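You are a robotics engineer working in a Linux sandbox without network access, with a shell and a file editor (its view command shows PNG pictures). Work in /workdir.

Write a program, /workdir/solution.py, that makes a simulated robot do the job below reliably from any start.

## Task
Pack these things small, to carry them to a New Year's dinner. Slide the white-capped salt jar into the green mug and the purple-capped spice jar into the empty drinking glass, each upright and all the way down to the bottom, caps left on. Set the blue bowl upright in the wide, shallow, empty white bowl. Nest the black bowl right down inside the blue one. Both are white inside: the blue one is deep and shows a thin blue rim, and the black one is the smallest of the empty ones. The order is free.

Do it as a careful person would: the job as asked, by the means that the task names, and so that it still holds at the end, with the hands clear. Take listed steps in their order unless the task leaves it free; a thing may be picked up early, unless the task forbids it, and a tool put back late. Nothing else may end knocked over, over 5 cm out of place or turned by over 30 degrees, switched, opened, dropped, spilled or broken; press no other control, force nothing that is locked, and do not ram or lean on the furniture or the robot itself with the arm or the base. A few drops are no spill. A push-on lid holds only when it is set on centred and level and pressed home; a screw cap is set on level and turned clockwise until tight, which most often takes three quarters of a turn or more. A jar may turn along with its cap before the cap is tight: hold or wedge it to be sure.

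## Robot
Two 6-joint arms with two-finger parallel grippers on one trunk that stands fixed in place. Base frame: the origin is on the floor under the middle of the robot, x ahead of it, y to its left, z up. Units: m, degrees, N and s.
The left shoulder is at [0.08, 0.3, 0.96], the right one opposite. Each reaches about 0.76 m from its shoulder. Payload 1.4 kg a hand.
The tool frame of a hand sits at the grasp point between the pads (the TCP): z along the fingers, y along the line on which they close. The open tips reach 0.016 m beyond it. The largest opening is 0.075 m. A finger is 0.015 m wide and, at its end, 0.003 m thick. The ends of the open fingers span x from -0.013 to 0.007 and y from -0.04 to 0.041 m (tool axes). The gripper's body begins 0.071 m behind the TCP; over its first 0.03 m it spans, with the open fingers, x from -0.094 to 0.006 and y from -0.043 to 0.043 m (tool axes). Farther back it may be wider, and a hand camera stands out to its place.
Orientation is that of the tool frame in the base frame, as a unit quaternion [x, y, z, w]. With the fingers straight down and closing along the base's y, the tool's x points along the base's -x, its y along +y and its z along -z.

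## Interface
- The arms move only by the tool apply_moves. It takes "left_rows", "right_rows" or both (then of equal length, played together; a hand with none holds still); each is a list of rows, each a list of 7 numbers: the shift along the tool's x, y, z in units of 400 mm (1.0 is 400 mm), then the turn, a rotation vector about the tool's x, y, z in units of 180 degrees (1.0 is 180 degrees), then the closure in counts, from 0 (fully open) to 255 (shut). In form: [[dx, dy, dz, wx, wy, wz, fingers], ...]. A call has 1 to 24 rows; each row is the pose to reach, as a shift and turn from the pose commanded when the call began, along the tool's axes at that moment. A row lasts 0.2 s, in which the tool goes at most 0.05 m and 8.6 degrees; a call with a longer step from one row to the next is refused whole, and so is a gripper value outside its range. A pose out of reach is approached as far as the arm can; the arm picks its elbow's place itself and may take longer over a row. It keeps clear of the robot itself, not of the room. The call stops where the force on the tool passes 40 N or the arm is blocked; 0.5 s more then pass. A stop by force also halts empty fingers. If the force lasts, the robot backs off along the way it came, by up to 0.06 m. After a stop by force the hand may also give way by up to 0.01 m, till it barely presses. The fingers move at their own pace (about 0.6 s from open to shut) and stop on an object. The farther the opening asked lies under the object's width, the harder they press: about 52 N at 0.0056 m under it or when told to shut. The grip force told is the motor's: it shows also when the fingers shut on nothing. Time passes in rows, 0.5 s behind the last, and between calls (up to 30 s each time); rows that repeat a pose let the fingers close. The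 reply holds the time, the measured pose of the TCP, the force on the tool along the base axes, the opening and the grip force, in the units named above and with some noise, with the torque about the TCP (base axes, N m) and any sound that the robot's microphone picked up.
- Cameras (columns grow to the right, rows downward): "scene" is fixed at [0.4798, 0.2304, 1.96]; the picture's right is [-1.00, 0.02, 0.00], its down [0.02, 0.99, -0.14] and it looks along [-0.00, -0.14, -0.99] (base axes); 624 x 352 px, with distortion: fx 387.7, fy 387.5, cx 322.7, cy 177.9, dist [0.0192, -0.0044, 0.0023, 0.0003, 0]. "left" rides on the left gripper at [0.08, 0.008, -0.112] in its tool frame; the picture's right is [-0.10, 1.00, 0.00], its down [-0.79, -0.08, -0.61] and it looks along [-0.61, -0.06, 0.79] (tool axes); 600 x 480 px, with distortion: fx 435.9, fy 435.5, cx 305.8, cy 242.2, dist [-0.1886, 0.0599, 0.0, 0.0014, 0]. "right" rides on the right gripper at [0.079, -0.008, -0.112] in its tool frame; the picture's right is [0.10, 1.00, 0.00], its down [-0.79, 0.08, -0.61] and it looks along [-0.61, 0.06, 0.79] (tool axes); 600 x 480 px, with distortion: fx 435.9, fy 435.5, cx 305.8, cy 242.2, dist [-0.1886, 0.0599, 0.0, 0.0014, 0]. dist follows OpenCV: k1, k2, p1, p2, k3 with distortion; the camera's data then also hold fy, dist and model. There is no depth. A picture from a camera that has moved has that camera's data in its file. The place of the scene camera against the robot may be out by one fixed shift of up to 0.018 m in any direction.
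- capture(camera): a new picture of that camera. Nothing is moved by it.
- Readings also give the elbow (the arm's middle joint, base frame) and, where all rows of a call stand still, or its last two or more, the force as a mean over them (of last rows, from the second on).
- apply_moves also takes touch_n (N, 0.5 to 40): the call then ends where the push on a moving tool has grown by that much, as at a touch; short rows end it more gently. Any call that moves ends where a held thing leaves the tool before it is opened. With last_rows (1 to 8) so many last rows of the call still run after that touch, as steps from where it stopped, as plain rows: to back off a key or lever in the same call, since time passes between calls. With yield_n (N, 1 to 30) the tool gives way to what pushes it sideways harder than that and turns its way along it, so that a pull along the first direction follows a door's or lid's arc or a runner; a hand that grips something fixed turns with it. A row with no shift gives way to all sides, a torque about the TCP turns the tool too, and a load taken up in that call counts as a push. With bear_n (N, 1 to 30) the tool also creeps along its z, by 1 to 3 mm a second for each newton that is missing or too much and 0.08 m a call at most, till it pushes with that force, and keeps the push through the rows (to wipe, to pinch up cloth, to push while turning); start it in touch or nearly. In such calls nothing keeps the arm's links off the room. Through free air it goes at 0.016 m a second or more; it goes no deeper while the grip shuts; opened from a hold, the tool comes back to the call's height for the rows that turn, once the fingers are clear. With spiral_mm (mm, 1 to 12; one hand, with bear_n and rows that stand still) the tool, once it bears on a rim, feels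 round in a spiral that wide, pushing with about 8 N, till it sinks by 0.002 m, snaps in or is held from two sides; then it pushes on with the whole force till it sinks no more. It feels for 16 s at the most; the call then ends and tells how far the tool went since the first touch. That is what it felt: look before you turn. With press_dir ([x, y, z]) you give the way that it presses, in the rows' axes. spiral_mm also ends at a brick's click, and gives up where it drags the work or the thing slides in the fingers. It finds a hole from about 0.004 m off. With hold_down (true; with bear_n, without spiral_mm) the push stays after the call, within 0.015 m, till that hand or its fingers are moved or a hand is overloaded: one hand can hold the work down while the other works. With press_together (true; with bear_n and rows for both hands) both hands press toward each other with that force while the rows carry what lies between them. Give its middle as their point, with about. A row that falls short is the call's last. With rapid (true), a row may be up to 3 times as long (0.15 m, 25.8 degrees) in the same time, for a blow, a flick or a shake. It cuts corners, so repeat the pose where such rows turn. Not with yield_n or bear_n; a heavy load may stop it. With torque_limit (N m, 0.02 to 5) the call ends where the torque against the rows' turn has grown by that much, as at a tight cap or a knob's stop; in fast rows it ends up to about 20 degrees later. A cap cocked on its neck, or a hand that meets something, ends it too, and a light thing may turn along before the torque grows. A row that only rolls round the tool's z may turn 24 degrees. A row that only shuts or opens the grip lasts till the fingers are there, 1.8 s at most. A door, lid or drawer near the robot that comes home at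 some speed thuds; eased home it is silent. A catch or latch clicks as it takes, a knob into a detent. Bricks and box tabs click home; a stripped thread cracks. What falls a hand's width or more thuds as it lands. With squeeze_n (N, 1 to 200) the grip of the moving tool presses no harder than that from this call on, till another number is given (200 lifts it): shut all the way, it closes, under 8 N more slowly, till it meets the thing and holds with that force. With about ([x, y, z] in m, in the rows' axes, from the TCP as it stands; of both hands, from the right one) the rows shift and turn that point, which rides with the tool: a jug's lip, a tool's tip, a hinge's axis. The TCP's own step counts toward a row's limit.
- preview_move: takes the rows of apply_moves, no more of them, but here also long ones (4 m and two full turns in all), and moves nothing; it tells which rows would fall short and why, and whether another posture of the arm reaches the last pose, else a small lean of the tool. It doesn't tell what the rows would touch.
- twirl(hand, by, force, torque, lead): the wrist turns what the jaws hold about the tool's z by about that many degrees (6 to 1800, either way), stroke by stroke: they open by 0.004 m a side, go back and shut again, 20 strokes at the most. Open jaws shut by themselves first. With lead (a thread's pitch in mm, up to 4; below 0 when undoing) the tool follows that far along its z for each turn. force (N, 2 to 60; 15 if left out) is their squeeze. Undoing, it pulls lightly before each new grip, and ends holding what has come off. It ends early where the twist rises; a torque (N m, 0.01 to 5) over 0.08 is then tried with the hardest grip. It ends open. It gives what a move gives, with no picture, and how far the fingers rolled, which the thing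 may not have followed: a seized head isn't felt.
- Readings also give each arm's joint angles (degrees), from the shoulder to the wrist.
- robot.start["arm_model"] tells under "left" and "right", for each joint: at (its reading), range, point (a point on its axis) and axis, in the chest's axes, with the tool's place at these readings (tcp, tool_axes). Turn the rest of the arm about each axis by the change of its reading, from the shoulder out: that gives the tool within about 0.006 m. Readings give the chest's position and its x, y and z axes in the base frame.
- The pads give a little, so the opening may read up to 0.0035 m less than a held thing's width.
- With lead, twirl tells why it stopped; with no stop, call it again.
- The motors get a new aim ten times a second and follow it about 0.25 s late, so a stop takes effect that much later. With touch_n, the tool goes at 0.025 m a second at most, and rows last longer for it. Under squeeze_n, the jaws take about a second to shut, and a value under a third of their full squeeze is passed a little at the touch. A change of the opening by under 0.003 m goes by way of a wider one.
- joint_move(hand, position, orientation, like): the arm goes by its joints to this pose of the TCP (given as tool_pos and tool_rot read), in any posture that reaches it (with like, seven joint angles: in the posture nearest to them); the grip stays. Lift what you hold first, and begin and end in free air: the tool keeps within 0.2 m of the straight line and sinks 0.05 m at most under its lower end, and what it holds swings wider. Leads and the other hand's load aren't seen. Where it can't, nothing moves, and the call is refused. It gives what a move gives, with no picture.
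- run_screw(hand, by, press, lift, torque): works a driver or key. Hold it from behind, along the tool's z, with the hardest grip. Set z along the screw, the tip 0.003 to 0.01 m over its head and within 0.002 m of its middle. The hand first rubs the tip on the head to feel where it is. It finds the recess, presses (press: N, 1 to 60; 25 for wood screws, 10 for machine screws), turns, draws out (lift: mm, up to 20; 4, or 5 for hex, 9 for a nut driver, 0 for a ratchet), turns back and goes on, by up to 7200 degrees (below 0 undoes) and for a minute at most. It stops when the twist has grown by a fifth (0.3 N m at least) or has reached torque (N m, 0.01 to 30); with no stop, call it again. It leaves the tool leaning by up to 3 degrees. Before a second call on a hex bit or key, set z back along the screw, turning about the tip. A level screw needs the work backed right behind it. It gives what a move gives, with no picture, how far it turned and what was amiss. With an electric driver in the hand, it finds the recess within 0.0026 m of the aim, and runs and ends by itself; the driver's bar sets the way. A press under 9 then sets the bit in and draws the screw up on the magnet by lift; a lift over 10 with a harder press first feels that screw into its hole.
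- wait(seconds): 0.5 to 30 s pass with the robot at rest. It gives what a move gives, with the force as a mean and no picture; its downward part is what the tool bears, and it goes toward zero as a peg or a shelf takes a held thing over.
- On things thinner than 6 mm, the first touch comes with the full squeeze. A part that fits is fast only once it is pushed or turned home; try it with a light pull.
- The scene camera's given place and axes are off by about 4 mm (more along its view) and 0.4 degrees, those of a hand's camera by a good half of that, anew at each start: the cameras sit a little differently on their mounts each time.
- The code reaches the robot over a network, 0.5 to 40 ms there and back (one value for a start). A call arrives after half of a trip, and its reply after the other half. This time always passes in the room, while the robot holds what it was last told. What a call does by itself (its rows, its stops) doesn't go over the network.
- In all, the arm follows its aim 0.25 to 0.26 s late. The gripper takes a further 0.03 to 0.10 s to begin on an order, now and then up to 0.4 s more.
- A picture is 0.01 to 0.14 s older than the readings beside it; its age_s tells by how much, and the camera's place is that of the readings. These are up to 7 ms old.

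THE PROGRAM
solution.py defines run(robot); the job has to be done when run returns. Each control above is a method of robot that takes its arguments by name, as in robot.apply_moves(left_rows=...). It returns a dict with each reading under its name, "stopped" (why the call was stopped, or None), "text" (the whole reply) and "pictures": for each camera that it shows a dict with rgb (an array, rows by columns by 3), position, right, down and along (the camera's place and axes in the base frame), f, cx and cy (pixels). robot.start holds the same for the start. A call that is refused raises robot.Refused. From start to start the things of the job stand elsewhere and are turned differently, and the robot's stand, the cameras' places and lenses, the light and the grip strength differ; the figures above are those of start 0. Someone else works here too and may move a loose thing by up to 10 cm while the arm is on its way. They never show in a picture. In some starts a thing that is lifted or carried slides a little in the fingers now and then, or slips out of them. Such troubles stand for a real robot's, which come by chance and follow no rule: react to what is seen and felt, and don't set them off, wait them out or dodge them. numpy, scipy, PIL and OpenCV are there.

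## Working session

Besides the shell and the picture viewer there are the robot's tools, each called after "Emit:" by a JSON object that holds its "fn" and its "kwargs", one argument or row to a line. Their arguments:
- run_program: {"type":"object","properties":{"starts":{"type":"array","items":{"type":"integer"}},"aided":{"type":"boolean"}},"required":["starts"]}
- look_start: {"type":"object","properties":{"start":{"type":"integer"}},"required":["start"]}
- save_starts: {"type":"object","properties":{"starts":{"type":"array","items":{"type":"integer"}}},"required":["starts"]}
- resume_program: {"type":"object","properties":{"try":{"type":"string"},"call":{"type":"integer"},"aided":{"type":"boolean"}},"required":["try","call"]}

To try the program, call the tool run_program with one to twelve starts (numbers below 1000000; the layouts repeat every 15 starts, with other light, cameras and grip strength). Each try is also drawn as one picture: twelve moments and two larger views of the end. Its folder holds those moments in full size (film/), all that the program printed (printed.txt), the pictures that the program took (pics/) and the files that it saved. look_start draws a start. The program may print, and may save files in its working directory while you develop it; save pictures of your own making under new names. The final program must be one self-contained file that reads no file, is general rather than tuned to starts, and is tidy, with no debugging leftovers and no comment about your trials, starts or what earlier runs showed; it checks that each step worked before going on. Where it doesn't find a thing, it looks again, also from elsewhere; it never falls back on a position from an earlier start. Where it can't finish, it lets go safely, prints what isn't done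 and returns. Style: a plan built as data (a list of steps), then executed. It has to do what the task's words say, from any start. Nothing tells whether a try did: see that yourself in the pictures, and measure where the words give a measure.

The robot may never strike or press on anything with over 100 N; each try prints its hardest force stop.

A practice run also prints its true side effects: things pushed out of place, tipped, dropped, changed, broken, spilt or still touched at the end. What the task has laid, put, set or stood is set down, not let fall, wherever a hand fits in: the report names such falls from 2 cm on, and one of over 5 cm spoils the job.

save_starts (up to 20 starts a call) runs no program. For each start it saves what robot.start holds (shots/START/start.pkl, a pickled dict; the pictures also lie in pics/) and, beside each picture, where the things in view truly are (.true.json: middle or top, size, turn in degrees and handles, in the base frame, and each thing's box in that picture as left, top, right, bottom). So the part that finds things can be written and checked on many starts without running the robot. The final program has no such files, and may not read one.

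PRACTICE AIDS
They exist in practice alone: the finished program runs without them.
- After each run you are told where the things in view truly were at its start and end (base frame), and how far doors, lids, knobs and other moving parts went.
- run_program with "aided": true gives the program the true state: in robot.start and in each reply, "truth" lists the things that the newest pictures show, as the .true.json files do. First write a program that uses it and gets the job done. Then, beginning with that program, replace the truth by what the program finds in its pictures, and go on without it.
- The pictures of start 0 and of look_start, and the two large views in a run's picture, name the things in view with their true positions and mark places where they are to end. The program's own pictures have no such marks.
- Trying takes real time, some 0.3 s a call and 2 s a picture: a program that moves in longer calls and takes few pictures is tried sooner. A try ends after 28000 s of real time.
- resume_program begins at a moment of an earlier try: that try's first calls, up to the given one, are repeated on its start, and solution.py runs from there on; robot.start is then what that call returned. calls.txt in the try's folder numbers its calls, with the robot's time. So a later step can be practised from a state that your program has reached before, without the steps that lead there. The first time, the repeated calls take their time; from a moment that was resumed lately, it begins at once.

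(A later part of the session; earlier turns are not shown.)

```bash
cd /workdir; cat src/p5_plan.py
```

```text
# ---------------------------------------------------------------- planning

def levelled(hand, path):
    """The path turned so that the held thing is upright, except near its ends."""
    axes = path.R @ hand.grip.R[:, 2]
    shares = np.linspace(0, 1, len(axes))[:, None]
    wanted = UP + (axes[0] - UP) * np.maximum(1 - 3 * shares, 0) + (axes[-1] - UP) * np.maximum(2 * shares - 1, 0)
    return Pose(path.p, turn_onto(axes, unit(wanted)) @ path.R)


def gaps_at(room, hand, poses):
    """The clearance of the hand, with what it holds, at each pose."""
    if not hand.held:
        return room.hand_clearance(hand, poses, hand.opening)
    absent = [hand.held.name]
    return np.minimum(room.hand_clearance(hand, poses, hand.opening, absent),
                      room.clearance(poses.times(hand.grip).to_base(hand.held.skin()), 0.0, absent))


def gaps_wanted(room, hand, path, gap):
    """The gap to keep at each pose of a path, which is less near ends that are in a narrow place."""
    first, last = gaps_at(room, hand, path.at([0, -1]))
    from_start, to_end = (np.linalg.norm(path.p - path.p[index], axis=1) for index in (0, -1))
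    return np.minimum(gap, np.minimum(first + 0.2 * from_start, last + 0.2 * to_end) - 0.002)


def arched(room, hand, path, gap):
    """The path raised as far as the gap demands, and drawn in where the arm wouldn't reach.

    A held thing is also brought down that far, so that it doesn't fall deep if it slips.
    """
    ends = hand.angles(path.at([0, -1]))
    bend = min(ends[:, 2].min() + hand.errors[2], np.radians(35))
    least = np.minimum(hand.chain.limits[:, 0] + 0.04, ends.min(0))
    most = np.maximum(hand.chain.limits[:, 1] - 0.04, ends.max(0))

    def at_heights(heights):
        poses = Pose(flat(path.p) + heights[..., None] * UP, path.R + 0 * heights[..., None, None])
        return hand.pose_at(np.clip(hand.angles(poses, bend), least, most))

    step, own = 0.008, path.p[:, 2]
    heights = (own[[0, -1]].min() + 0 * own if hand.held else own) + np.arange(0, 0.2, step)[:, None]
    tight = gaps_at(room, hand, at_heights(heights)) < gaps_wanted(room, hand, path, gap + 0.002)
    needed = np.where(tight, heights + step, heights[0]).max(0)
    needed[[0, -1]] = own[[0, -1]]
    apart = np.linalg.norm(flat(path.p[:, None] - path.p), axis=-1)
    poses = at_heights((needed - 1.5 * apart).max(1))
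    return straight([path.at(0), *(poses.at(index) for index in range(len(own))), path.at(-1)])


def route(room, hand, goal, gap):
    """A path to the goal within the arm's reach that keeps the gap, or nearly."""
    plain = hand.path_by_joints(goal)
    for base in [levelled(hand, plain), plain] if hand.held and not hand.dangles else [plain]:
        path = arched(room, hand, base, gap)
        lack = np.max(gaps_wanted(room, hand, path, gap) - gaps_at(room, hand, path))
        if hand.reaches(path) and lack < gap / 2:
            return path
    raise Trouble(f"the {hand.side} arm finds no clear way")


def viewpoint(room, hand, point, pitch, roll, swerve):
    """A pose from which the hand's camera sees the point past its fingers, or None."""
    sight = unit(np.array([-0.32, 0.0, 1.0]))
    for extra in np.radians([0, 5, 10, 15]):
        for distance in (0.33, 0.38, 0.29):
            R = tool_axes(hand.bearing(point) + swerve, pitch + extra, roll)
            pose = Pose(point - R @ (distance * sight + hand.mount.p), R)
            if hand.spare(pose) > 0.012 and room.hand_clearance(hand, pose, FULL_OPENING) > 0.04:
                return pose
    return None


# Pairs of leans in degrees, at the top and at the bottom of a way down. They lengthen the reach.
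JAR_LEANS = [(0, 0), (4, 0), (8, 0), (12, 0), (12, 2), (14, 4)]
BOWL_LEANS = [(0, 0), (10, 0), (20, 0), (30, 0)]
# The merit of a way is the least of its spare reach and its clearance.
TIGHT = 0.003
ENOUGH = 0.008
PLENTY = 0.025
# A strain beyond this lessens the merit, since the arm may stall under it.
EASY_STRAIN = 0.06
# The pitch and the opening with which the fingers come to the white bowl's brim.
BRIM_PITCH = np.radians(78)
BRIM_OPENING = 0.03

# A way is a row of tool poses from above down to where a thing rests.
Way = namedtuple("Way", "merit poses")
# A move takes a thing by a hold, which is the tool's pose in the thing's axes, to a pose of rest.
Move = namedtuple("Move", "merit hand hold rest container")
NO_MOVE = Move(0.0, None, None, None, None)
merit_of = attrgetter("merit")


def wall_slope(bowl):
    """The angle from upright of the part of a bowl's wall that is gripped."""
    radii, heights = np.array(bowl.shape.outline).T
    depth = GRASPS[bowl.name].depth
    return np.arctan2(bowl.radius - np.interp(bowl.height - depth, heights, radii), depth)


def holds(thing):
    """All holds on a thing: a jar by its cap, or lying also by its body, at any pitch; a bowl by its rim."""
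    depth = GRASPS[thing.name].depth
    if thing.lies:
        R = tool_axes(0.0, np.radians(np.r_[-140:-39:10, 40:141:10]))
        return row_of([Pose(height * UP - R @ [0.001, 0, 0.009], R)
                       for height in (thing.height - 0.028, thing.height - 0.009, 0.012)])
    if thing.is_jar:
        R = tool_axes(0.0, np.radians(np.arange(36, 92, 3)))
        return Pose((thing.height - depth) * UP - R @ [0.007, 0, 0.008], R)
    slope = wall_slope(thing)
    slants = np.radians([0, 22, 45] * 2)
    R = tool_axes(0.0, slope, np.radians([90] * 3 + [-90] * 3)) @ turn(-slants[:, None] * [0, 1, 0])
    half_depths = (depth - 0.006 * np.sin(slants))[:, None] / 2
    mid_finger = np.radians(22.5)
    pads = [0.001, 0, 0.016] - half_depths / np.cos(slants - mid_finger)[:, None] * [
        np.sin(mid_finger), 0, np.cos(mid_finger)]
    on_wall = [0.002 - thing.radius, 0, thing.height] + half_depths * tool_axes(0.0, slope)[:, 2]
    return Pose(on_wall - (R @ pads[..., None])[..., 0], R)


def hang(thing, hold, container):
    """How far above a container's floor a jar still is when the fingers meet the rim."""
    if not (container and thing.is_jar):
        return 0.0
    points = hold.to_base(finger_points(2 * thing.radius, 1, 0.002))
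    over_rim = np.hypot(points[..., 0], points[..., 1]) > container.radius - 0.006
    below = container.height - container.shape.floor - points[..., 2]
    return np.max(below * over_rim)


def picking_opening(thing, container):
    return GRASPS[thing.name].narrow if container or thing.lies else FULL_OPENING


def room_for_hand(room, hand, poses, thing, container, picking):
    """The hand's clearance at each of some poses on its way down to a thing at rest."""
    if not picking:
        touched = [container.name, "handle", "white"] if container else []
        return room.hand_clearance(hand, poses, GRASPS[thing.name].release, [thing.name], touched)
    opening = picking_opening(thing, container)
    gaps = room.hand_clearance(hand, poses, opening, touched=[thing.name, container and container.name])
    if container:
        fingers = np.vstack([both_fingers(share * opening, 0.01) for share in (0.5, 1)])
        gaps = np.minimum(gaps, container.distance(poses.to_base(fingers), hollow=True).min(-1))
    return gaps


def way_down(room, hand, hold, thing, container=None, picking=False, staying=False):
    """The best way for a hand to come down, with this hold, to a thing at rest.

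    When staying, it is the way that turns the hand least.
    """
    depth = container.height - container.shape.floor if container else 0.0
    low = 0.0 if picking else hang(thing, hold, container)
    rises = np.linspace(max(depth + 0.025, 0.05 if thing.is_jar else 0.065), low, 4)
    leans = np.radians(JAR_LEANS if thing.is_jar else BOWL_LEANS)
    lean = np.linspace(leans[:, 0], leans[:, 1], len(rises), axis=-1)
    bearing = hand.bearing(thing.foot)
    tipping = turn(-lean.reshape(-1, 1) * level(bearing + np.pi / 2)).reshape(*lean.shape, 3, 3)
    pivots = np.maximum(depth - rises, 0)[:, None] / 2 * UP
    outward = UP if thing.lies else thing.axis
    feet = thing.foot + rises[:, None] * outward + pivots - (tipping @ pivots[..., None])[..., 0]
    swerves = np.radians(np.arange(-180, 180, 7.5))
    if staying:
        present = hand.pose.R @ hold.R.T
        ahead = turn_onto(present[:, 2], thing.axis) @ present
    elif thing.lies:
        ahead = tool_axes(heading_of(thing.axis), np.pi / 2, np.pi * (hold.R[0, 2] < 0))
    else:
        ahead = turn_onto(UP, thing.axis) @ turn((bearing - heading_of(hold.R[:, 2])) * UP)
    poses = Pose(feet, tipping @ (turn(swerves[:, None] * thing.axis) @ ahead)[:, None, None]).times(hold)
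    poses = Pose(poses.p.reshape(-1, len(rises), 3), poses.R.reshape(-1, len(rises), 3, 3))
    cost = ((0.04 if staying else 0.001) * np.abs(swerves)[:, None] + leans @ [0.012, 0.04]).ravel() + 0.03 * low
    merit = np.minimum(hand.spare(poses).min(1), PLENTY)
    usable = merit > 0
    if usable.any():
        gaps = room_for_hand(room, hand, poses.at(usable), thing, container, picking)
        merit[usable] = np.minimum(merit[usable], gaps.min(1))
    best = np.argmax(np.where(merit < ENOUGH, 4 * merit - 0.03, merit) - cost)
    overstrain = max(hand.strain(poses.at(best), thing, hold) - EASY_STRAIN, 0)
    return Way(min(merit[best], max(merit[best] - cost[best] - overstrain, ENOUGH)), poses.at(best))


def moves(room, thing, rests, container=None):
    """For each of some poses of rest, given as things, the best move that brings the thing there."""
    every = holds(thing)
    grips = [(hand, every.at(index)) for hand in room.hands for index in range(len(every.p))]
    picks = [way_down(room, *grip, thing, room.container_of(thing), picking=True).merit for grip in grips]
    for rest in rests:
        options = [(0.0, NO_MOVE)]
        for grip, pick_merit in zip(grips, picks):
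            if pick_merit > 0:
                merits = pick_merit, way_down(room, *grip, rest, container).merit
                options.append((min(merits) + 0.05 * sum(merits), Move(min(merits), *grip, rest, container)))
        yield max(options, key=itemgetter(0))[1]


def packing_move(room, thing, container):
    """The best move that brings a thing straight into its container."""
    with room.supposing([thing]):
        return next(moves(room, thing, [Thing.standing(thing.name, floor_of(container))], container))


def righting_move(room, jar):
    """The move that stands a lying jar up, or else lays it where that is easier."""
    spots = room.free_spots(jar)
    upright = [Thing.standing(jar.name, spot) for spot in spots]
    move = max(moves(room, jar, upright), key=merit_of, default=NO_MOVE)
    if move.merit < ENOUGH:
        lying = [Thing.lying(jar.name, spot, heading) for spot in spots for heading in np.radians([110, 180, 250])]
        move = max([move, *moves(room, jar, filter(room.is_free, lying))], key=merit_of)
    return move


def next_move(room, thing, container):
    """The move that brings a thing into its container, or else to a spot from which one does."""
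    if thing.lies:
        return righting_move(room, thing)
    move = packing_move(room, thing, container)
    if move.merit < ENOUGH + 0.002:
        for first in moves(room, thing, [Thing.standing(thing.name, spot) for spot in room.free_spots(thing)]):
            if first.merit > move.merit:
                relay = first._replace(merit=min(first.merit, packing_move(room, first.rest, container).merit))
                move = max(move, relay, key=lambda option: option.merit + 0.003 * bool(option.container))
    return move


def foot_edge(bowl):
    """The lowest point of a tilted bowl's foot."""
    return bowl.foot + bowl.shape.outline[0][0] * turn_onto(UP, bowl.axis) @ unit(flat(bowl.axis))


def righted(bowl):
    """A tilted bowl as it would stand on the counter after rolling back over its foot's edge."""
    foot = foot_edge(bowl) - bowl.shape.outline[0][0] * unit(flat(bowl.axis))
    return Thing.standing(bowl.name, flat(foot) + COUNTER * UP)


def rolling_way(room, hand, spot, share):
    """The way by which a dangling bowl comes down on its foot's edge and rolls upright, by this share, on a spot."""
    bowl = hand.held
    edge, foot = foot_edge(bowl), righted(bowl).foot
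    rolls = turn(np.linspace(0, share * bowl.tilt, 6)[:, None] * unit(np.cross(bowl.axis, UP)))
    arc = hand.pose.turned_about(edge, rolls).shifted((COUNTER - edge[2]) * UP - foot)
    swerve = turn((hand.bearing(spot) - hand.bearing(foot)) * UP)
    poses = Pose(spot, swerve).times(row_of([arc.at(0).shifted(0.02 * UP), arc]))
    gap = min(gaps_at(room, hand, poses.at(0)), room.hand_clearance(hand, poses, hand.opening, [bowl.name]).min())
    return Way(min(hand.spare(poses).min(), gap), poses)


def tipping_way(room, hand, bowl, axes):
    """The way by which shut fingers with these axes hook a bowl on its side by the rim's top and draw it back."""
    ahead, above = unit(flat(bowl.axis)), 0.04 * UP
    hook = bowl.top - bowl.radius * turn_onto(UP, bowl.axis) @ ahead - 0.017 * UP - 0.016 * axes[:, 2]
    before, behind = hook + 0.04 * ahead, hook - 0.045 * ahead
    poses = Pose(np.array([before + above, before, behind, behind + above]), np.array([axes] * 4))
    gaps = np.r_[room.hand_clearance(hand, poses.at(slice(2)), 0.0),
                 room.hand_clearance(hand, poses, 0.0, touched=[bowl.name])]
    return Way(min(hand.spare(poses).min(), gaps.min()), poses)


def helpful_tip(room, bowl):
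    """The hand and the tool axes that tip a bowl on its side back onto its foot, or None."""
    if bowl.is_jar or not np.radians(35) < bowl.tilt < np.radians(70):
        return None
    upright = righted(bowl)
    if upright.foot[0] < room.edge + 0.04 or not room.is_free(upright, 0.0, ["white"]):
        return None
    options = []
    for hand, pitch in product(room.hands, np.radians(np.arange(10, 61, 10))):
        axes = tool_axes(hand.bearing(bowl.top), pitch)
        options.append((min(tipping_way(room, hand, bowl, axes).merit, 0.015) - 0.002 * pitch, (hand, axes)))
    merit, grip = max(options, key=itemgetter(0))
    return grip if merit > TIGHT else None


def pulling_way(room, hand, bowl, axes):
    """The way by which fingers with these axes come to the white bowl's brim, draw it back and leave it."""
    inward, before, above = unit(flat(axes[:, 2])), -0.045 * axes[:, 2], 0.07 * UP
    brim = bowl.top - (bowl.radius - 0.008) * inward - 0.002 * UP
    drawn = brim - room.leeway * inward
    places = [brim + before + above, brim + before, brim, drawn, drawn + before, drawn + before + above]
    poses = Pose(np.array(places), np.array([axes] * len(places)))
    gaps = room.hand_clearance(hand, poses, BRIM_OPENING, touched=[bowl.name])
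    return Way(min(hand.spare(poses).min(), gaps.min()), poses)


def helpful_pull(room, thing, container):
    """The hand and the tool axes that give a thing a way by pulling the empty white bowl aside, or None."""
    bowl = room.things.get("white")
    if room.leeway < ENOUGH or bowl not in room.seen_things() or room.contents(bowl):
        return None
    options = []
    for hand, share in product(room.hands, (1.0, 0.5)):
        heading = share * hand.bearing(bowl.foot)
        axes = tool_axes(heading, BRIM_PITCH, hand.outward * np.pi / 2)
        ease = pulling_way(room, hand, bowl, axes).merit
        moved = Thing.standing(bowl.name, bowl.foot - room.leeway * level(heading))
        if ease > ENOUGH and room.is_free(moved) and moved.foot[0] > room.edge + 0.075:
            with room.supposing([moved]):
                options.append((next_move(room, thing, container).merit + 0.03 * ease, (hand, axes)))
    merit, grip = max(options, key=itemgetter(0), default=(0, None))
    return grip if merit > TIGHT + 0.001 else None
```

```bash
cd /workdir; cat src/p4_room.py
```

```text
# ---------------------------------------------------------------- the room

JOB_THINGS = ("white", "blue", "black", "salt", "spice", "mug", "glass")
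# Of things that look alike, the one beside this neighbour is meant.
NEIGHBOURS = {"glass": "spice", "pepper": "salt"}

# How uncertain the scene camera and a hand's errors are at first, and from one pose to the next.
SCENE_SPREAD = spread(.011, .011, .011, .008, .008, .008)
FIRST_ERRORS = spread(*[.035] * 6, *[.008] * 3, *[.002] * 3, *[.004] * 3)
LATER_ERRORS = spread(*[.003] * 6, *[.001] * 3, *[.0003] * 3, *[.001] * 3)
SINGLE_VIEW = spread(.0012, .0012, .0012, .003, .003, .003)
MOUNT_SPREAD = spread(.002, .002, .002, .003, .003, .003)

# How far a thing may be from where it was thought to be.
SETTLED = spread(.0015, .0015, .0005, .002, .002, .001)
IN_CONTAINER = spread(.002, .002, .0002, .004, .004, .0002)
ON_ITS_SIDE = spread(.01, .01, .0005, .002, .002, .2)
FALLEN = spread(.003, .003, .002, .02, .02, .02)
# How far a held thing may have slid and turned; y is the closing direction and z its own axis.
JAR_SLACK = np.array([.0012, .001, .003, .015, .02, .08])
BOWL_SLACK = np.array([.003, .003, .003, .08, .08, .08])
# How far a bowl swings down once the fingers have only the edge of its rim.
DANGLE = np.radians(52)

# A view with the hand that took it (None for the scene camera) and that hand's reading.
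Shot = namedtuple("Shot", "view hand reading")


def floor_of(container):
    return container.foot + container.shape.floor * UP


class Room:
    """The hands, the things on the counter, and the cameras that tell where they are."""

    def __init__(self, robot):
        self.robot = robot
        self.hands = [Hand(robot, side) for side in ("left", "right")]
        self.scene_pose = View(robot.start["pictures"]["scene"]).pose
        self.things = {}
        self.handle = None
        self.edge = None
        self.first_places = []
        # How much farther the white bowl may be pulled out of the way.
        self.leeway = 0.038
        # The views of the latest look, and the names of the things whose place isn't sure.
        self.views = []
        self.unseen = set()

    def shoot(self, hand=None):
        """A new picture from a hand's camera or the scene camera."""
        camera = hand.side if hand else "scene"
        view = View(self.robot.capture(camera=camera)["pictures"][camera])
        view.pose = view.guess = hand.pose.times(hand.mount) if hand else self.scene_pose
        for other in self.hands:
            other.cover(view, own=other is hand)
        view.solids = [thing for name, thing in self.things.items() if name not in {"glass", *self.unseen}]
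        return Shot(view, hand, hand and hand.reading)

    def adjust(self, shots, scene_spread, error_spread, things, thing_spreads, reaches):
        """Fits the things, the scene camera's pose and the hands' errors to the shots."""
        prior = block_diag(scene_spread, error_spread, error_spread)
        slopes = np.zeros((len(shots), 6, len(prior)))
        for slope, (view, hand, reading) in zip(slopes, shots):
            if hand:
                first = 6 + len(hand.errors) * self.hands.index(hand)
                slope[:, first:first + len(hand.errors)] = hand.error_slopes(reading)
                view.guess = hand.real(reading).times(hand.mount)
            else:
                slope[:, :6] = np.eye(6)
                view.guess = self.scene_pose
        slopes = np.vstack(slopes)
        views = [shot.view for shot in shots]
        own = block_diag(*[SINGLE_VIEW if shot.hand else STILL for shot in shots])
        view_spread = slopes @ prior @ slopes.T + own
        fit(views, view_spread, things, thing_spreads, reaches)
        twists = np.concatenate([view.guess.twist_to(view.pose) for view in views])
        change = prior @ slopes.T @ np.linalg.solve(view_spread, twists)
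        self.scene_pose = self.scene_pose.twisted(change[:6])
        for hand, part in zip(self.hands, np.split(change[6:], 2)):
            hand.errors += part

    def find_things(self):
        """Finds the things in a scene picture."""
        self.things = {}
        view = self.shoot().view
        for name in JOB_THINGS + ("pepper",):
            neighbour = self.things.get(NEIGHBOURS.get(name))
            for thing in sightings(view, name, self.things.values(), neighbour and neighbour.foot)[:1]:
                self.things[name] = thing
        self.unseen = set(JOB_THINGS) - set(self.things)
        self.find_handle(view)
        if self.things:
            self.edge = counter_edge(view, list(self.things.values()))

    def find_handle(self, view):
        if "mug" in self.things:
            self.handle = handle_of(view, self.things["mug"])

    def fit_mount(self, hand, views):
        """Finds how the hand's camera sits from the outline of its open fingers."""
        bare = [copy(view) for view in views]
        for view in bare:
            view.free, view.solids = np.ones_like(view.free), []
            view.pose = view.guess = hand.mount
        shared = np.kron(np.ones((len(bare),) * 2), MOUNT_SPREAD) + np.kron(np.eye(len(bare)), STILL)
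        fit(bare, shared, [Fingers()], [STILL], (14, 8, 4, 3))
        hand.mount = bare[0].pose

    def calibrate(self, shots):
        """Finds the errors of arms and scene camera from shots of the things as they stand."""
        scene = self.shoot()
        moved = self.track(scene.view)
        things = [thing for name, thing in self.things.items() if name in JOB_THINGS and name not in moved]
        shots = [scene] + shots
        for hand in self.hands:
            self.fit_mount(hand, [shot.view for shot in shots if shot.hand is hand])
        for view, hand, reading in shots:
            if hand:
                view.guess = hand.real(reading).times(hand.mount)
                aim_roughly(view, things)
                fit([view], spread(.015, .015, .015, .06, .06, .06), things, [STILL] * len(things), (12, 8, 6, 4))
        for reaches in ((6, 4, 3), (3, 2, 2)):
            self.adjust(shots, SCENE_SPREAD, FIRST_ERRORS, things, [ON_COUNTER] * len(things), reaches)
        rest = [thing for thing in self.things.values() if thing not in things]
        scene.view.guess = scene.view.pose
        fit([scene.view], STILL, rest, [ON_COUNTER] * len(rest), (8, 5, 3, 2))
        self.find_handle(scene.view)
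        self.edge = counter_edge(scene.view, list(self.things.values()))
        self.first_places = [copy(thing) for thing in things]
        self.unseen |= {thing.name for thing in things
                        if not any(shot.view.support(thing).confirms for shot in shots[1:])}

    def loose_things(self):
        held = [hand.held for hand in self.hands]
        return [thing for thing in self.things.values() if thing not in held]

    def seen_things(self):
        return [thing for thing in self.loose_things() if thing.name not in self.unseen]

    def container_of(self, thing):
        """The innermost other thing whose hollow holds this one."""
        return min((other for other in self.seen_things() if other.holds(thing)),
                   key=lambda other: other.radius, default=None)

    def contents(self, container):
        return [thing for thing in self.seen_things() if self.container_of(thing) is container]

    def upright_guesses(self, views, name, near):
        """Where a thing may stand, on the counter or in another one."""
        last = self.things.get(name)
        others = [other for other in self.seen_things() if other is not last and not (last and last.holds(other))]
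        return ([thing for view in views for thing in sightings(view, name, others, near)]
                + [Thing.standing(name, floor_of(other)) for other in others if other.has_room_for(name)])

    def follow_thing(self, view, thing):
        """Puts a thing, with what is in it, at a nearby place on the counter that the view shows clearly better."""
        support = view.support(thing)
        load = [other for other in self.seen_things() if thing.holds(other)]
        for guess in [Thing.standing(thing.name, thing.foot)] + self.upright_guesses([view], thing.name, thing.foot):
            if not self.container_of(guess) and np.linalg.norm(guess.foot - thing.foot) < 0.15:
                fit([view], STILL, [guess], [ON_COUNTER], (5, 3, 2))
                if view.support(guess).beats(support):
                    for other in load:
                        other.pose = other.pose.shifted(guess.foot - thing.foot)
                    thing.pose = guess.pose
                    return

    def track(self, view):
        """Follows the things that stand on the counter in a scene view; returns the names of those that have moved."""
        moved = set()
        for thing in self.seen_things():
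            if not (thing.has_fallen or self.container_of(thing) or view.support(thing).confirms):
                before = thing.foot
                self.follow_thing(view, thing)
                if np.linalg.norm(thing.foot - before) > 0.01:
                    moved.add(thing.name)
        if "mug" in moved:
            self.find_handle(view)
        return moved

    def resting_poses(self, views, guess):
        """The ways, as things with a weight, in which a thing that was fitted freely may really rest."""
        container = self.container_of(guess)
        base = floor_of(container)[2] if container else COUNTER
        off_base = abs(guess.foot[2] - base)
        if guess.tilt < np.radians(12) and off_base < 0.012:
            upright = Thing.standing(guess.name, flat(guess.top) + base * UP)
            fit(views, block_diag(STILL, STILL), [upright], [ON_COUNTER], (6, 4, 3))
            yield 1.3, upright
        if guess.lies:
            lying = Thing.lying(guess.name, flat(guess.middle) + COUNTER * UP, heading_of(guess.axis))
            fit(views, block_diag(STILL, STILL), [lying], [ON_ITS_SIDE], (8, 6, 4, 3))
            yield 1.3, lying
        sunk = guess.pose.to_base(guess.skin())[:, 2].min() < COUNTER - 0.007
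        if (guess.has_fallen or off_base > 0.007) and not sunk:
            yield 1.0, guess

    def find_again(self, name, views, near):
        """Searches a scene view and a hand's view for a thing in any pose; it stays unseen unless both show it."""
        guesses = self.upright_guesses(views, name, near) + (fallen_things(views[0], name, near) * (name in GRASPS))
        guesses += [copy(self.things[name])] if name in self.things else []
        for guess in guesses:
            refine(views, guess)
        options = [(weight * evidence(views, thing), thing)
                   for guess in guesses for weight, thing in self.resting_poses(views, guess)
                   if not any(other.is_pierced_by(thing) for other in self.seen_things())]
        merit, best = max(options, key=itemgetter(0), default=(0, None))
        if merit > 0:
            self.things.setdefault(name, best).pose = best.pose
        if merit > 20 and views[1].support(best).found >= 12:
            self.unseen.discard(name)
            if name == "mug":
                self.find_handle(views[0])

    def find_grip(self, hand):
        """Finds from the latest views how the held thing lies in the hand; a bowl may have swung down by its rim."""
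        thing, tool = hand.held, hand.pose
        tries = [(thing.pose, 1), (thing.pose, 3)]
        if not thing.is_jar:
            hinge = unit(np.cross(tool.p - thing.top, thing.axis))
            tries.append((thing.pose.turned_about(tool.p, turn(DANGLE * hinge)), 3))
        for pose, widen in tries:
            guess = Thing(thing.name, pose)
            if thing.is_jar:
                score, slack, enough = partial(hand.imprint.likeness, self.views[-1]), JAR_SLACK, 0.7
            else:
                score, slack, enough = edge_score(self.views, guess), BOWL_SLACK, 0.4
            anchor = Pose(tool.p, axes_of(np.cross(tool.R[:, 1], guess.axis), tool.R[:, 1], guess.axis))
            found, merit = search(score, anchor, pose, widen * slack, 0.03 * widen)
            if merit > enough or widen == 1:
                axes = found.R if thing.is_jar else turn_onto(guess.axis, found.R[:, 2]) @ pose.R
                thing.pose = Pose(found.p, axes)
            if merit > enough:
                break
        hand.grip = tool.inverse().times(thing.pose)

    def look(self, hand=None, watched=None):
        """Brings the things up to date from the scene camera, and with a hand's camera that hand too.

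        A hand's view may put only the watched thing in doubt. Returns the names of those that have moved.
        """
        shots = [self.shoot()] + ([self.shoot(hand)] if hand else [])
        self.views = [shot.view for shot in shots]
        if hand and hand.held:
            self.find_grip(hand)
        moved = self.track(self.views[0])
        things = self.seen_things()
        packed = STILL if hand and hand.held else IN_CONTAINER
        spreads = [FALLEN if thing.has_fallen else packed if self.container_of(thing) else SETTLED for thing in things]
        self.adjust(shots, STILL, LATER_ERRORS, things, spreads, (10, 6, 4, 3) if hand else (3, 2))
        if hand and hand.held:
            hand.held.pose = hand.pose.times(hand.grip)
        for thing in things:
            supports = [view.support(thing) for view in self.views]
            if (thing is watched or not hand) and supports[-1].denies and not supports[0].confirms:
                self.unseen.add(thing.name)
        return moved

    def obstacles(self):
        return list(self.things.values()) + ([self.handle] if self.handle else [])

    def clearance(self, points, radii, leave_out):
        """The least gap, over the last axis but one, between balls and the counter or a thing."""
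        above, before = points[..., 2] - COUNTER, self.edge - points[..., 0]
        gaps = np.where((above > 0) & (before > 0), np.hypot(above, before), np.maximum(above, before)) - radii
        for thing in self.obstacles():
            if thing.name not in leave_out:
                reach = np.hypot(thing.radius, thing.height / 2) + radii + 0.05
                near = np.linalg.norm(points - thing.middle, axis=-1) < reach
                gaps[near] = np.minimum(gaps[near], thing.distance(points[near]) - (radii + 0 * gaps)[near])
        return np.minimum(gaps.min(-1), 0.05)

    def hand_clearance(self, hand, poses, opening, absent=(), touched=()):
        """The hand's least gap at each pose; its fingers may come near what is touched."""
        return np.minimum(self.clearance(*hand.balls(poses), absent),
                          self.clearance(poses.to_base(both_fingers(opening, 0.025)), 0.0, (*absent, *touched)))

    def is_free(self, thing, gap=0.02, touched=()):
        """Whether a thing would keep this gap to the others, but for those that it may touch."""
        skin = thing.pose.to_base(thing.skin())
        return all(min(other.distance(skin).min(), other.distance(thing.middle)) > gap
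                   for other in self.obstacles() if other.name not in (thing.name, *touched))

    def free_spots(self, thing):
        """Places on the counter where a thing once stood, and where there is room for this one."""
        spots = []
        for place in self.first_places:
            spots += [place.foot] * (place.name == thing.name)
            for ahead in np.arange(self.edge + thing.shape.outline[0][0] + 0.025, place.foot[0] + 0.06, 0.045):
                row = np.array([[ahead, place.foot[1] + aside, COUNTER] for aside in (-0.045, 0.0, 0.045)])
                spots += list(row[np.linalg.norm(row - place.foot, axis=1) < place.radius + 0.01])
        return [spot for spot in spots if self.is_free(Thing.standing(thing.name, spot))]

    @contextmanager
    def supposing(self, things):
        """Has the room hold these things for a while in place of the real ones."""
        real = self.things
        self.things = {**real, **{thing.name: thing for thing in things}}
        try:
            yield
        finally:
            self.things = real
```

```bash
cd /workdir; cat dev/resume.py dev/resume.json dev/build.py dev/t_roll.py dev/s.sh; cat dev/hooks.py | head -120
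```

```text
# practice only: feeds the first calls of an earlier dev try from its log, then goes on live
import sys as _s; _s.path.insert(0,'/workdir/dev')
import replay as _rp, json as _js
_CFG=_js.load(open('/workdir/dev/resume.json'))
class _Resumed:
    def __init__(s,robot):
        s.live=robot; s.rep=_rp.Replay(_CFG['run'],_CFG['call']); s.start=s.rep.start; s.Refused=robot.Refused
    def __getattr__(s,name):
        return getattr(s.rep if s.rep.i<s.rep.upto else s.live,name)
_run0=run
def run(robot):
    TAP.r=_Resumed(TAP.r); TAP.start=TAP.r.start; TAP.see(TAP.start)
    if _CFG.get('fresh'):
        ready=get_ready
        def again(room):
            ready(room); TAP.r.rep.upto=0
            for h in room.hands:
                h.note(TAP.r.live.start); h.lead=h.sag=np.zeros(6); step_back(room,h)
            room.look()
        globals()['get_ready']=again
    _run0(robot)
{"run":"039_start198","call":123}
import glob,sys
s=''.join(open(f).read() for f in sorted(glob.glob('/workdir/src/p*.py')))
for a in sys.argv[1:]:
    if a.endswith('.py'): s+='\n'+open('/workdir/dev/'+a).read()
if 'final' not in sys.argv: s+=open('/workdir/dev/harness.py').read().replace("exec(open('/workdir/dev/hooks.py').read())",open('/workdir/dev/hooks.py').read())
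open('/workdir/solution.py','w').write(s); print(len(s.splitlines()),'lines')
from common import *
import os
runs=[r.split('/')[-1] for r in sorted(glob.glob('/workdir/runs/0[23][1249]_*')) if os.path.exists(r+'/cases.pkl')]
seen=set()
for run in runs:
    lay=int(run.split('start')[1])%15
    if (lay,run[:3]>'031') in seen: continue
    seen.add((lay,run[:3]>'031')); o=[]; first=None
    for c,room,hand in cases(run):
        if first is None: first=[copy(t) for t in room.things.values() if t.name!='pepper']
        room.first_places=first; room.unseen=set(); room.handle=c.get('handle') and Thing('handle',Pose(*c['handle']))
        if not hand or c['hands'][hand.side]['held']!='blue': continue
        bowl=room.things['blue']; tool=hand.pose; hinge=unit(np.cross(tool.p-bowl.top,bowl.axis))
        out=unit(np.cross(bowl.axis,hinge)); rim=bowl.top+bowl.radius*out
        bowl.pose=bowl.pose.turned_about(rim,turn(DANGLE*hinge)).shifted(tool.p+0.008*tool.R[:,2]-rim)
        hand.held=bowl; hand.grip=tool.inverse().times(bowl.pose); d=hand.dangles
        if gaps_at(room,hand,hand.pose)<0:
            hand.reading=hand.reading.shifted(0.035*UP); bowl.pose=hand.pose.times(hand.grip)
        ms=[]
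        for sh in (1,.8,.6):
            w=max((rolling_way(room,hand,s,sh) for s in room.free_spots(bowl)),key=merit_of); ms.append(round(w.merit*1e3))
        try: route(room,hand,w.poses.at(0),0.015); ok=''
        except Trouble: ok='NOROUTE'
        o.append(f'{np.degrees(bowl.tilt):.0f}{"" if d else "!"}{ms}{ok}')
    print(run,lay,' '.join(o[:5]),flush=True)
#!/bin/bash
# short view of a try's debug log: s.sh RUN [from-pattern] [lines]
awk -v p="${2:-MOVE}" '$0~p{f=1} f' /workdir/runs/$1/debug.txt | grep -E "MOVE|==|SET DOWN|EXAMINED|^   foot|stopped|squeeze|grip|UNSEEN|LOOK \{|Trace|Error|cpu" | cut -c1-${4:-190} | head -${3:-70}
def _true():
    T=TAP.truth; o={}
    for n,k in(('noodle bowl','blue'),('pasta bowl','white'),('cereal bowl','black'),('tumbler','glass'),('coarse salt jar','salt'),('garlic powder jar','spice'),('mug','mug')):
        if n in T:
            c=np.array(T[n]['centre'],float)
            if k=='mug': c-=0.018*level(np.radians(T[n]['yaw']))
            o[k]=(c,T[n]['tilt'])
    return o
_MID=dict(blue=.0425,white=.0225,black=.034,glass=.046,salt=.04,spice=.043,mug=.0475)
def report(room,tag,names=None):
    T=_true()
    dbg(tag,' '.join(f"{k}{((t.foot+_MID[k]*t.axis-T[k][0])*1e3).round(1)}" + (f"tilt{np.degrees(t.tilt):.1f}/{T[k][1]}" if T[k][1] or t.tilt>0.01 else '') for k,t in room.things.items() if k in T and (not names or k in names)))
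def wrap(owner,name,after=None,before=None):
    f=owner[name] if isinstance(owner,dict) else getattr(owner,name)
    def g(*a,**k):
        if before: before(*a,**k)
        r=f(*a,**k)
        if after: after(r,*a,**k)
        return r
    if isinstance(owner,dict): owner[name]=g
    else: setattr(owner,name,g)
def _cal(r,room,shots):
    report(room,'calibrated')
    for h in room.hands: dbg(h.side,'joints',np.degrees(h.errors[:6]),'base',h.errors[6:9]*1e3,'tip',h.errors[9:12]*1e3,np.degrees(h.errors[12:]),'mount',h.mount.p*1e3)
    for v,h,rd in shots:
        tw=(h.real(rd).times(h.mount) if h else room.scene_pose).twist_to(v.pose)
        dbg(' ',h.side[0] if h else 's',tw[:3]*1e3,np.degrees(tw[3:]),' '.join(f'{k[:3]}{s.found}/{s.shown}' for k,t in room.things.items() for s in [v.support(t)] if s.shown))
wrap(Room,'calibrate',_cal)
wrap(Room,'find_things',lambda r,room:(report(room,'found'),dbg('missing',room.unseen,'edge',room.edge)))
def _before_look(room,hand=None,*a):
    room._p0=hand.pose if hand else None; room._g0=hand.grip if hand and hand.held else None
def _sup(room): return ' || '.join(' '.join(f'{k[:3]}{s.found}/{s.shown}' for k,t in room.things.items() for s in [v.support(t)] if s.shown>9) for v in room.views)
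def _draw(room,tag=''):
    for h,v in enumerate(room.views):
        im=v.rgb.copy(); im[v.free==0]=im[v.free==0]*0.7+[50,0,0]; sc=1 if h else 2
        im=cv2.resize(im.clip(0,255).astype(np.uint8),None,fx=sc,fy=sc,interpolation=cv2.INTER_CUBIC)
        for t in room.things.values():
            for e in t.samples(v):
                px,n=v.edge_pixels(e); of,f=v.edge_offsets(e.cue,px,n,3); f&=np.abs(of)<1.3
                for p,ok in zip(px[v.shows(px)],f[v.shows(px)]): cv2.circle(im,tuple(((p+.5)*sc-.5).round().astype(int).tolist()),1,(0,255,0) if ok else (255,0,0),-1)
        if not h:
            c=((v.project(np.mean([t.foot for t in room.things.values()],0))+.5)*sc).astype(int); im=cv2.getRectSubPix(im,(600,480),tuple(map(float,c)))
        cv2.imwrite(f"look{len(TAP.log):03d}{'h' if h else 's'}{tag}.jpg",im[...,::-1],[1,80])
_CUR=[]
def _look(r,room,hand=None,*a):
    o=''
    if hand:
        tw=room._p0.twist_to(hand.pose); o+=f' hand {(tw[:3]*1e3).round(1)}'
        if room._g0: tw=room._g0.twist_to(hand.grip); o+=f' grip {(tw[:3]*1e3).round(1)} {np.degrees(tw[3:]).round(1)} {getattr(room,"_sc","")}'
    report(room,f'LOOK {r or ""} {"UNSEEN "+str(room.unseen) if room.unseen else ""}{o}',_CUR+list(r)); dbg('      ',_sup(room)); _draw(room)
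    TAP.states.append(dict(call=len(TAP.log),side=hand and hand.side,scene=tuple(room.scene_pose),edge=room.edge,things={k:tuple(t.pose) for k,t in room.things.items()},truth=_true(),raw=dict(TAP.truth),unseen=set(room.unseen),handle=room.handle and tuple(room.handle.pose),
        hands={h.side:dict(errors=h.errors.copy(),mount=tuple(h.mount),reading=tuple(h.reading),opening=h.opening,held=h.held and h.held.name,grip=h.grip and tuple(h.grip)) for h in room.hands}))
wrap(Room,'look',_look,_before_look)
def _grip(r,room,hand):
    sc=partial(hand.imprint.likeness,room.views[-1]) if hand.held.is_jar else edge_score(room.views,hand.held); room._sc=f'score {sc(row_of([hand.held.pose]),0.001)[0]:.2f}'
wrap(Room,'find_grip',_grip)
def _miss(h,goal): tw=h.pose.twist_to(goal); return f'{(tw[:3]*1e3).round(1)} {np.degrees(tw[3:]).round(1)} sag {np.degrees(h.sag).round(1)}'
wrap(Hand,'settle',lambda r,h,goal,*a:dbg('    settled',_miss(h,goal)))
wrap(Hand,'through',lambda r,h,*p,**k:dbg('       miss',_miss(h,p[-1])))
wrap(Hand,'set_down',lambda r,h,goal:dbg('    SET DOWN',_miss(h,goal),'foot',(h.held.foot*1e3).round(1),'tilt',np.degrees(h.held.tilt).round(1),'true',_true().get(h.held.name)))
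wrap(globals(),'next_move',lambda m,room,t,c:(_CUR.__setitem__(slice(None),[t.name,c.name]),dbg('MOVE',t.name,m.hand and (m.hand.side,'merit',round(m.merit*1e3),'pitch',round(float(np.degrees(np.arctan2(m.hold.R[0,2],-m.hold.R[2,2])))),m.container and m.container.name,m.rest.foot,m.rest.axis))))
for _n in('pick','place','let_go','put_aside','give_up','pull','seek','roll_down','tip_back'): wrap(globals(),_n,before=lambda *a,_n=_n,**k:dbg('==',_n,a[1] if _n=='seek' else ''))
_print=print
def print(*a,**k):
    _print(*a,**k)
    if 'file' not in k: _print('== TROUBLE',*a,file=_dbgf,flush=True)
def _again(r,room,name,views,near):
    t=room.things.get(name); report(room,'EXAMINED',[name]); keep=room.views; room.views=views; _draw(room,'f'); room.views=keep
    dbg('   foot',name,'UNSEEN' if name in room.unseen else '',t and ((t.foot*1e3).round(1),'tilt',round(float(np.degrees(t.tilt)),1),'in',getattr(room.container_of(t),'name',None),[f'{s.found}/{s.shown}' for v in views for s in [v.support(t)]]))
wrap(Room,'find_again',_again)
def _route(p,room,hand,goal,gap):
    if hand.held: T=p.times(hand.grip); dbg('    route foot z',((T.p[::max(len(T.p)//8,1),2]-COUNTER)*1e3).round(),'tilt',np.degrees(np.arccos(T.R[::max(len(T.p)//8,1),2,2].clip(-1,1))).round())
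wrap(globals(),'route',_route)
# ---- practice only: lets a carried thing go on purpose, to exercise the recovery
DROPS=globals().get('DROPS',{})
_follow=Hand.follow
def _follow_drop(hand,path,speed,unloading=False):
    want=DROPS.get(hand.held.name) if hand.held and speed==CARRYING_SPEED else None
    if want is not None:
        high=np.flatnonzero(path.times(hand.grip).p[:,2]-COUNTER>want[0]); high=high[high>3]
        if len(high):
            k=high[min(int(want[1]*len(high)),len(high)-1)]; del DROPS[hand.held.name]
            _follow(hand,path.at(slice(k+1)),speed); v=unit(path.p[k]-path.p[k-2])*0.02@hand.pose.R
            dbg('== DROP',hand.held.name,'at',(hand.held.foot*1e3).round()); hand.closure=255*(1-(hand.opening+0.012)/FULL_OPENING)
            hand.play([np.r_[v*i,0,0,0] for i in(.4,1.2,1.8)]); hand.set_opening(0.0); hand.set_opening(0.0)
            raise Trouble('test drop')
    _follow(hand,path,speed,unloading)
Hand.follow=_follow_drop
```

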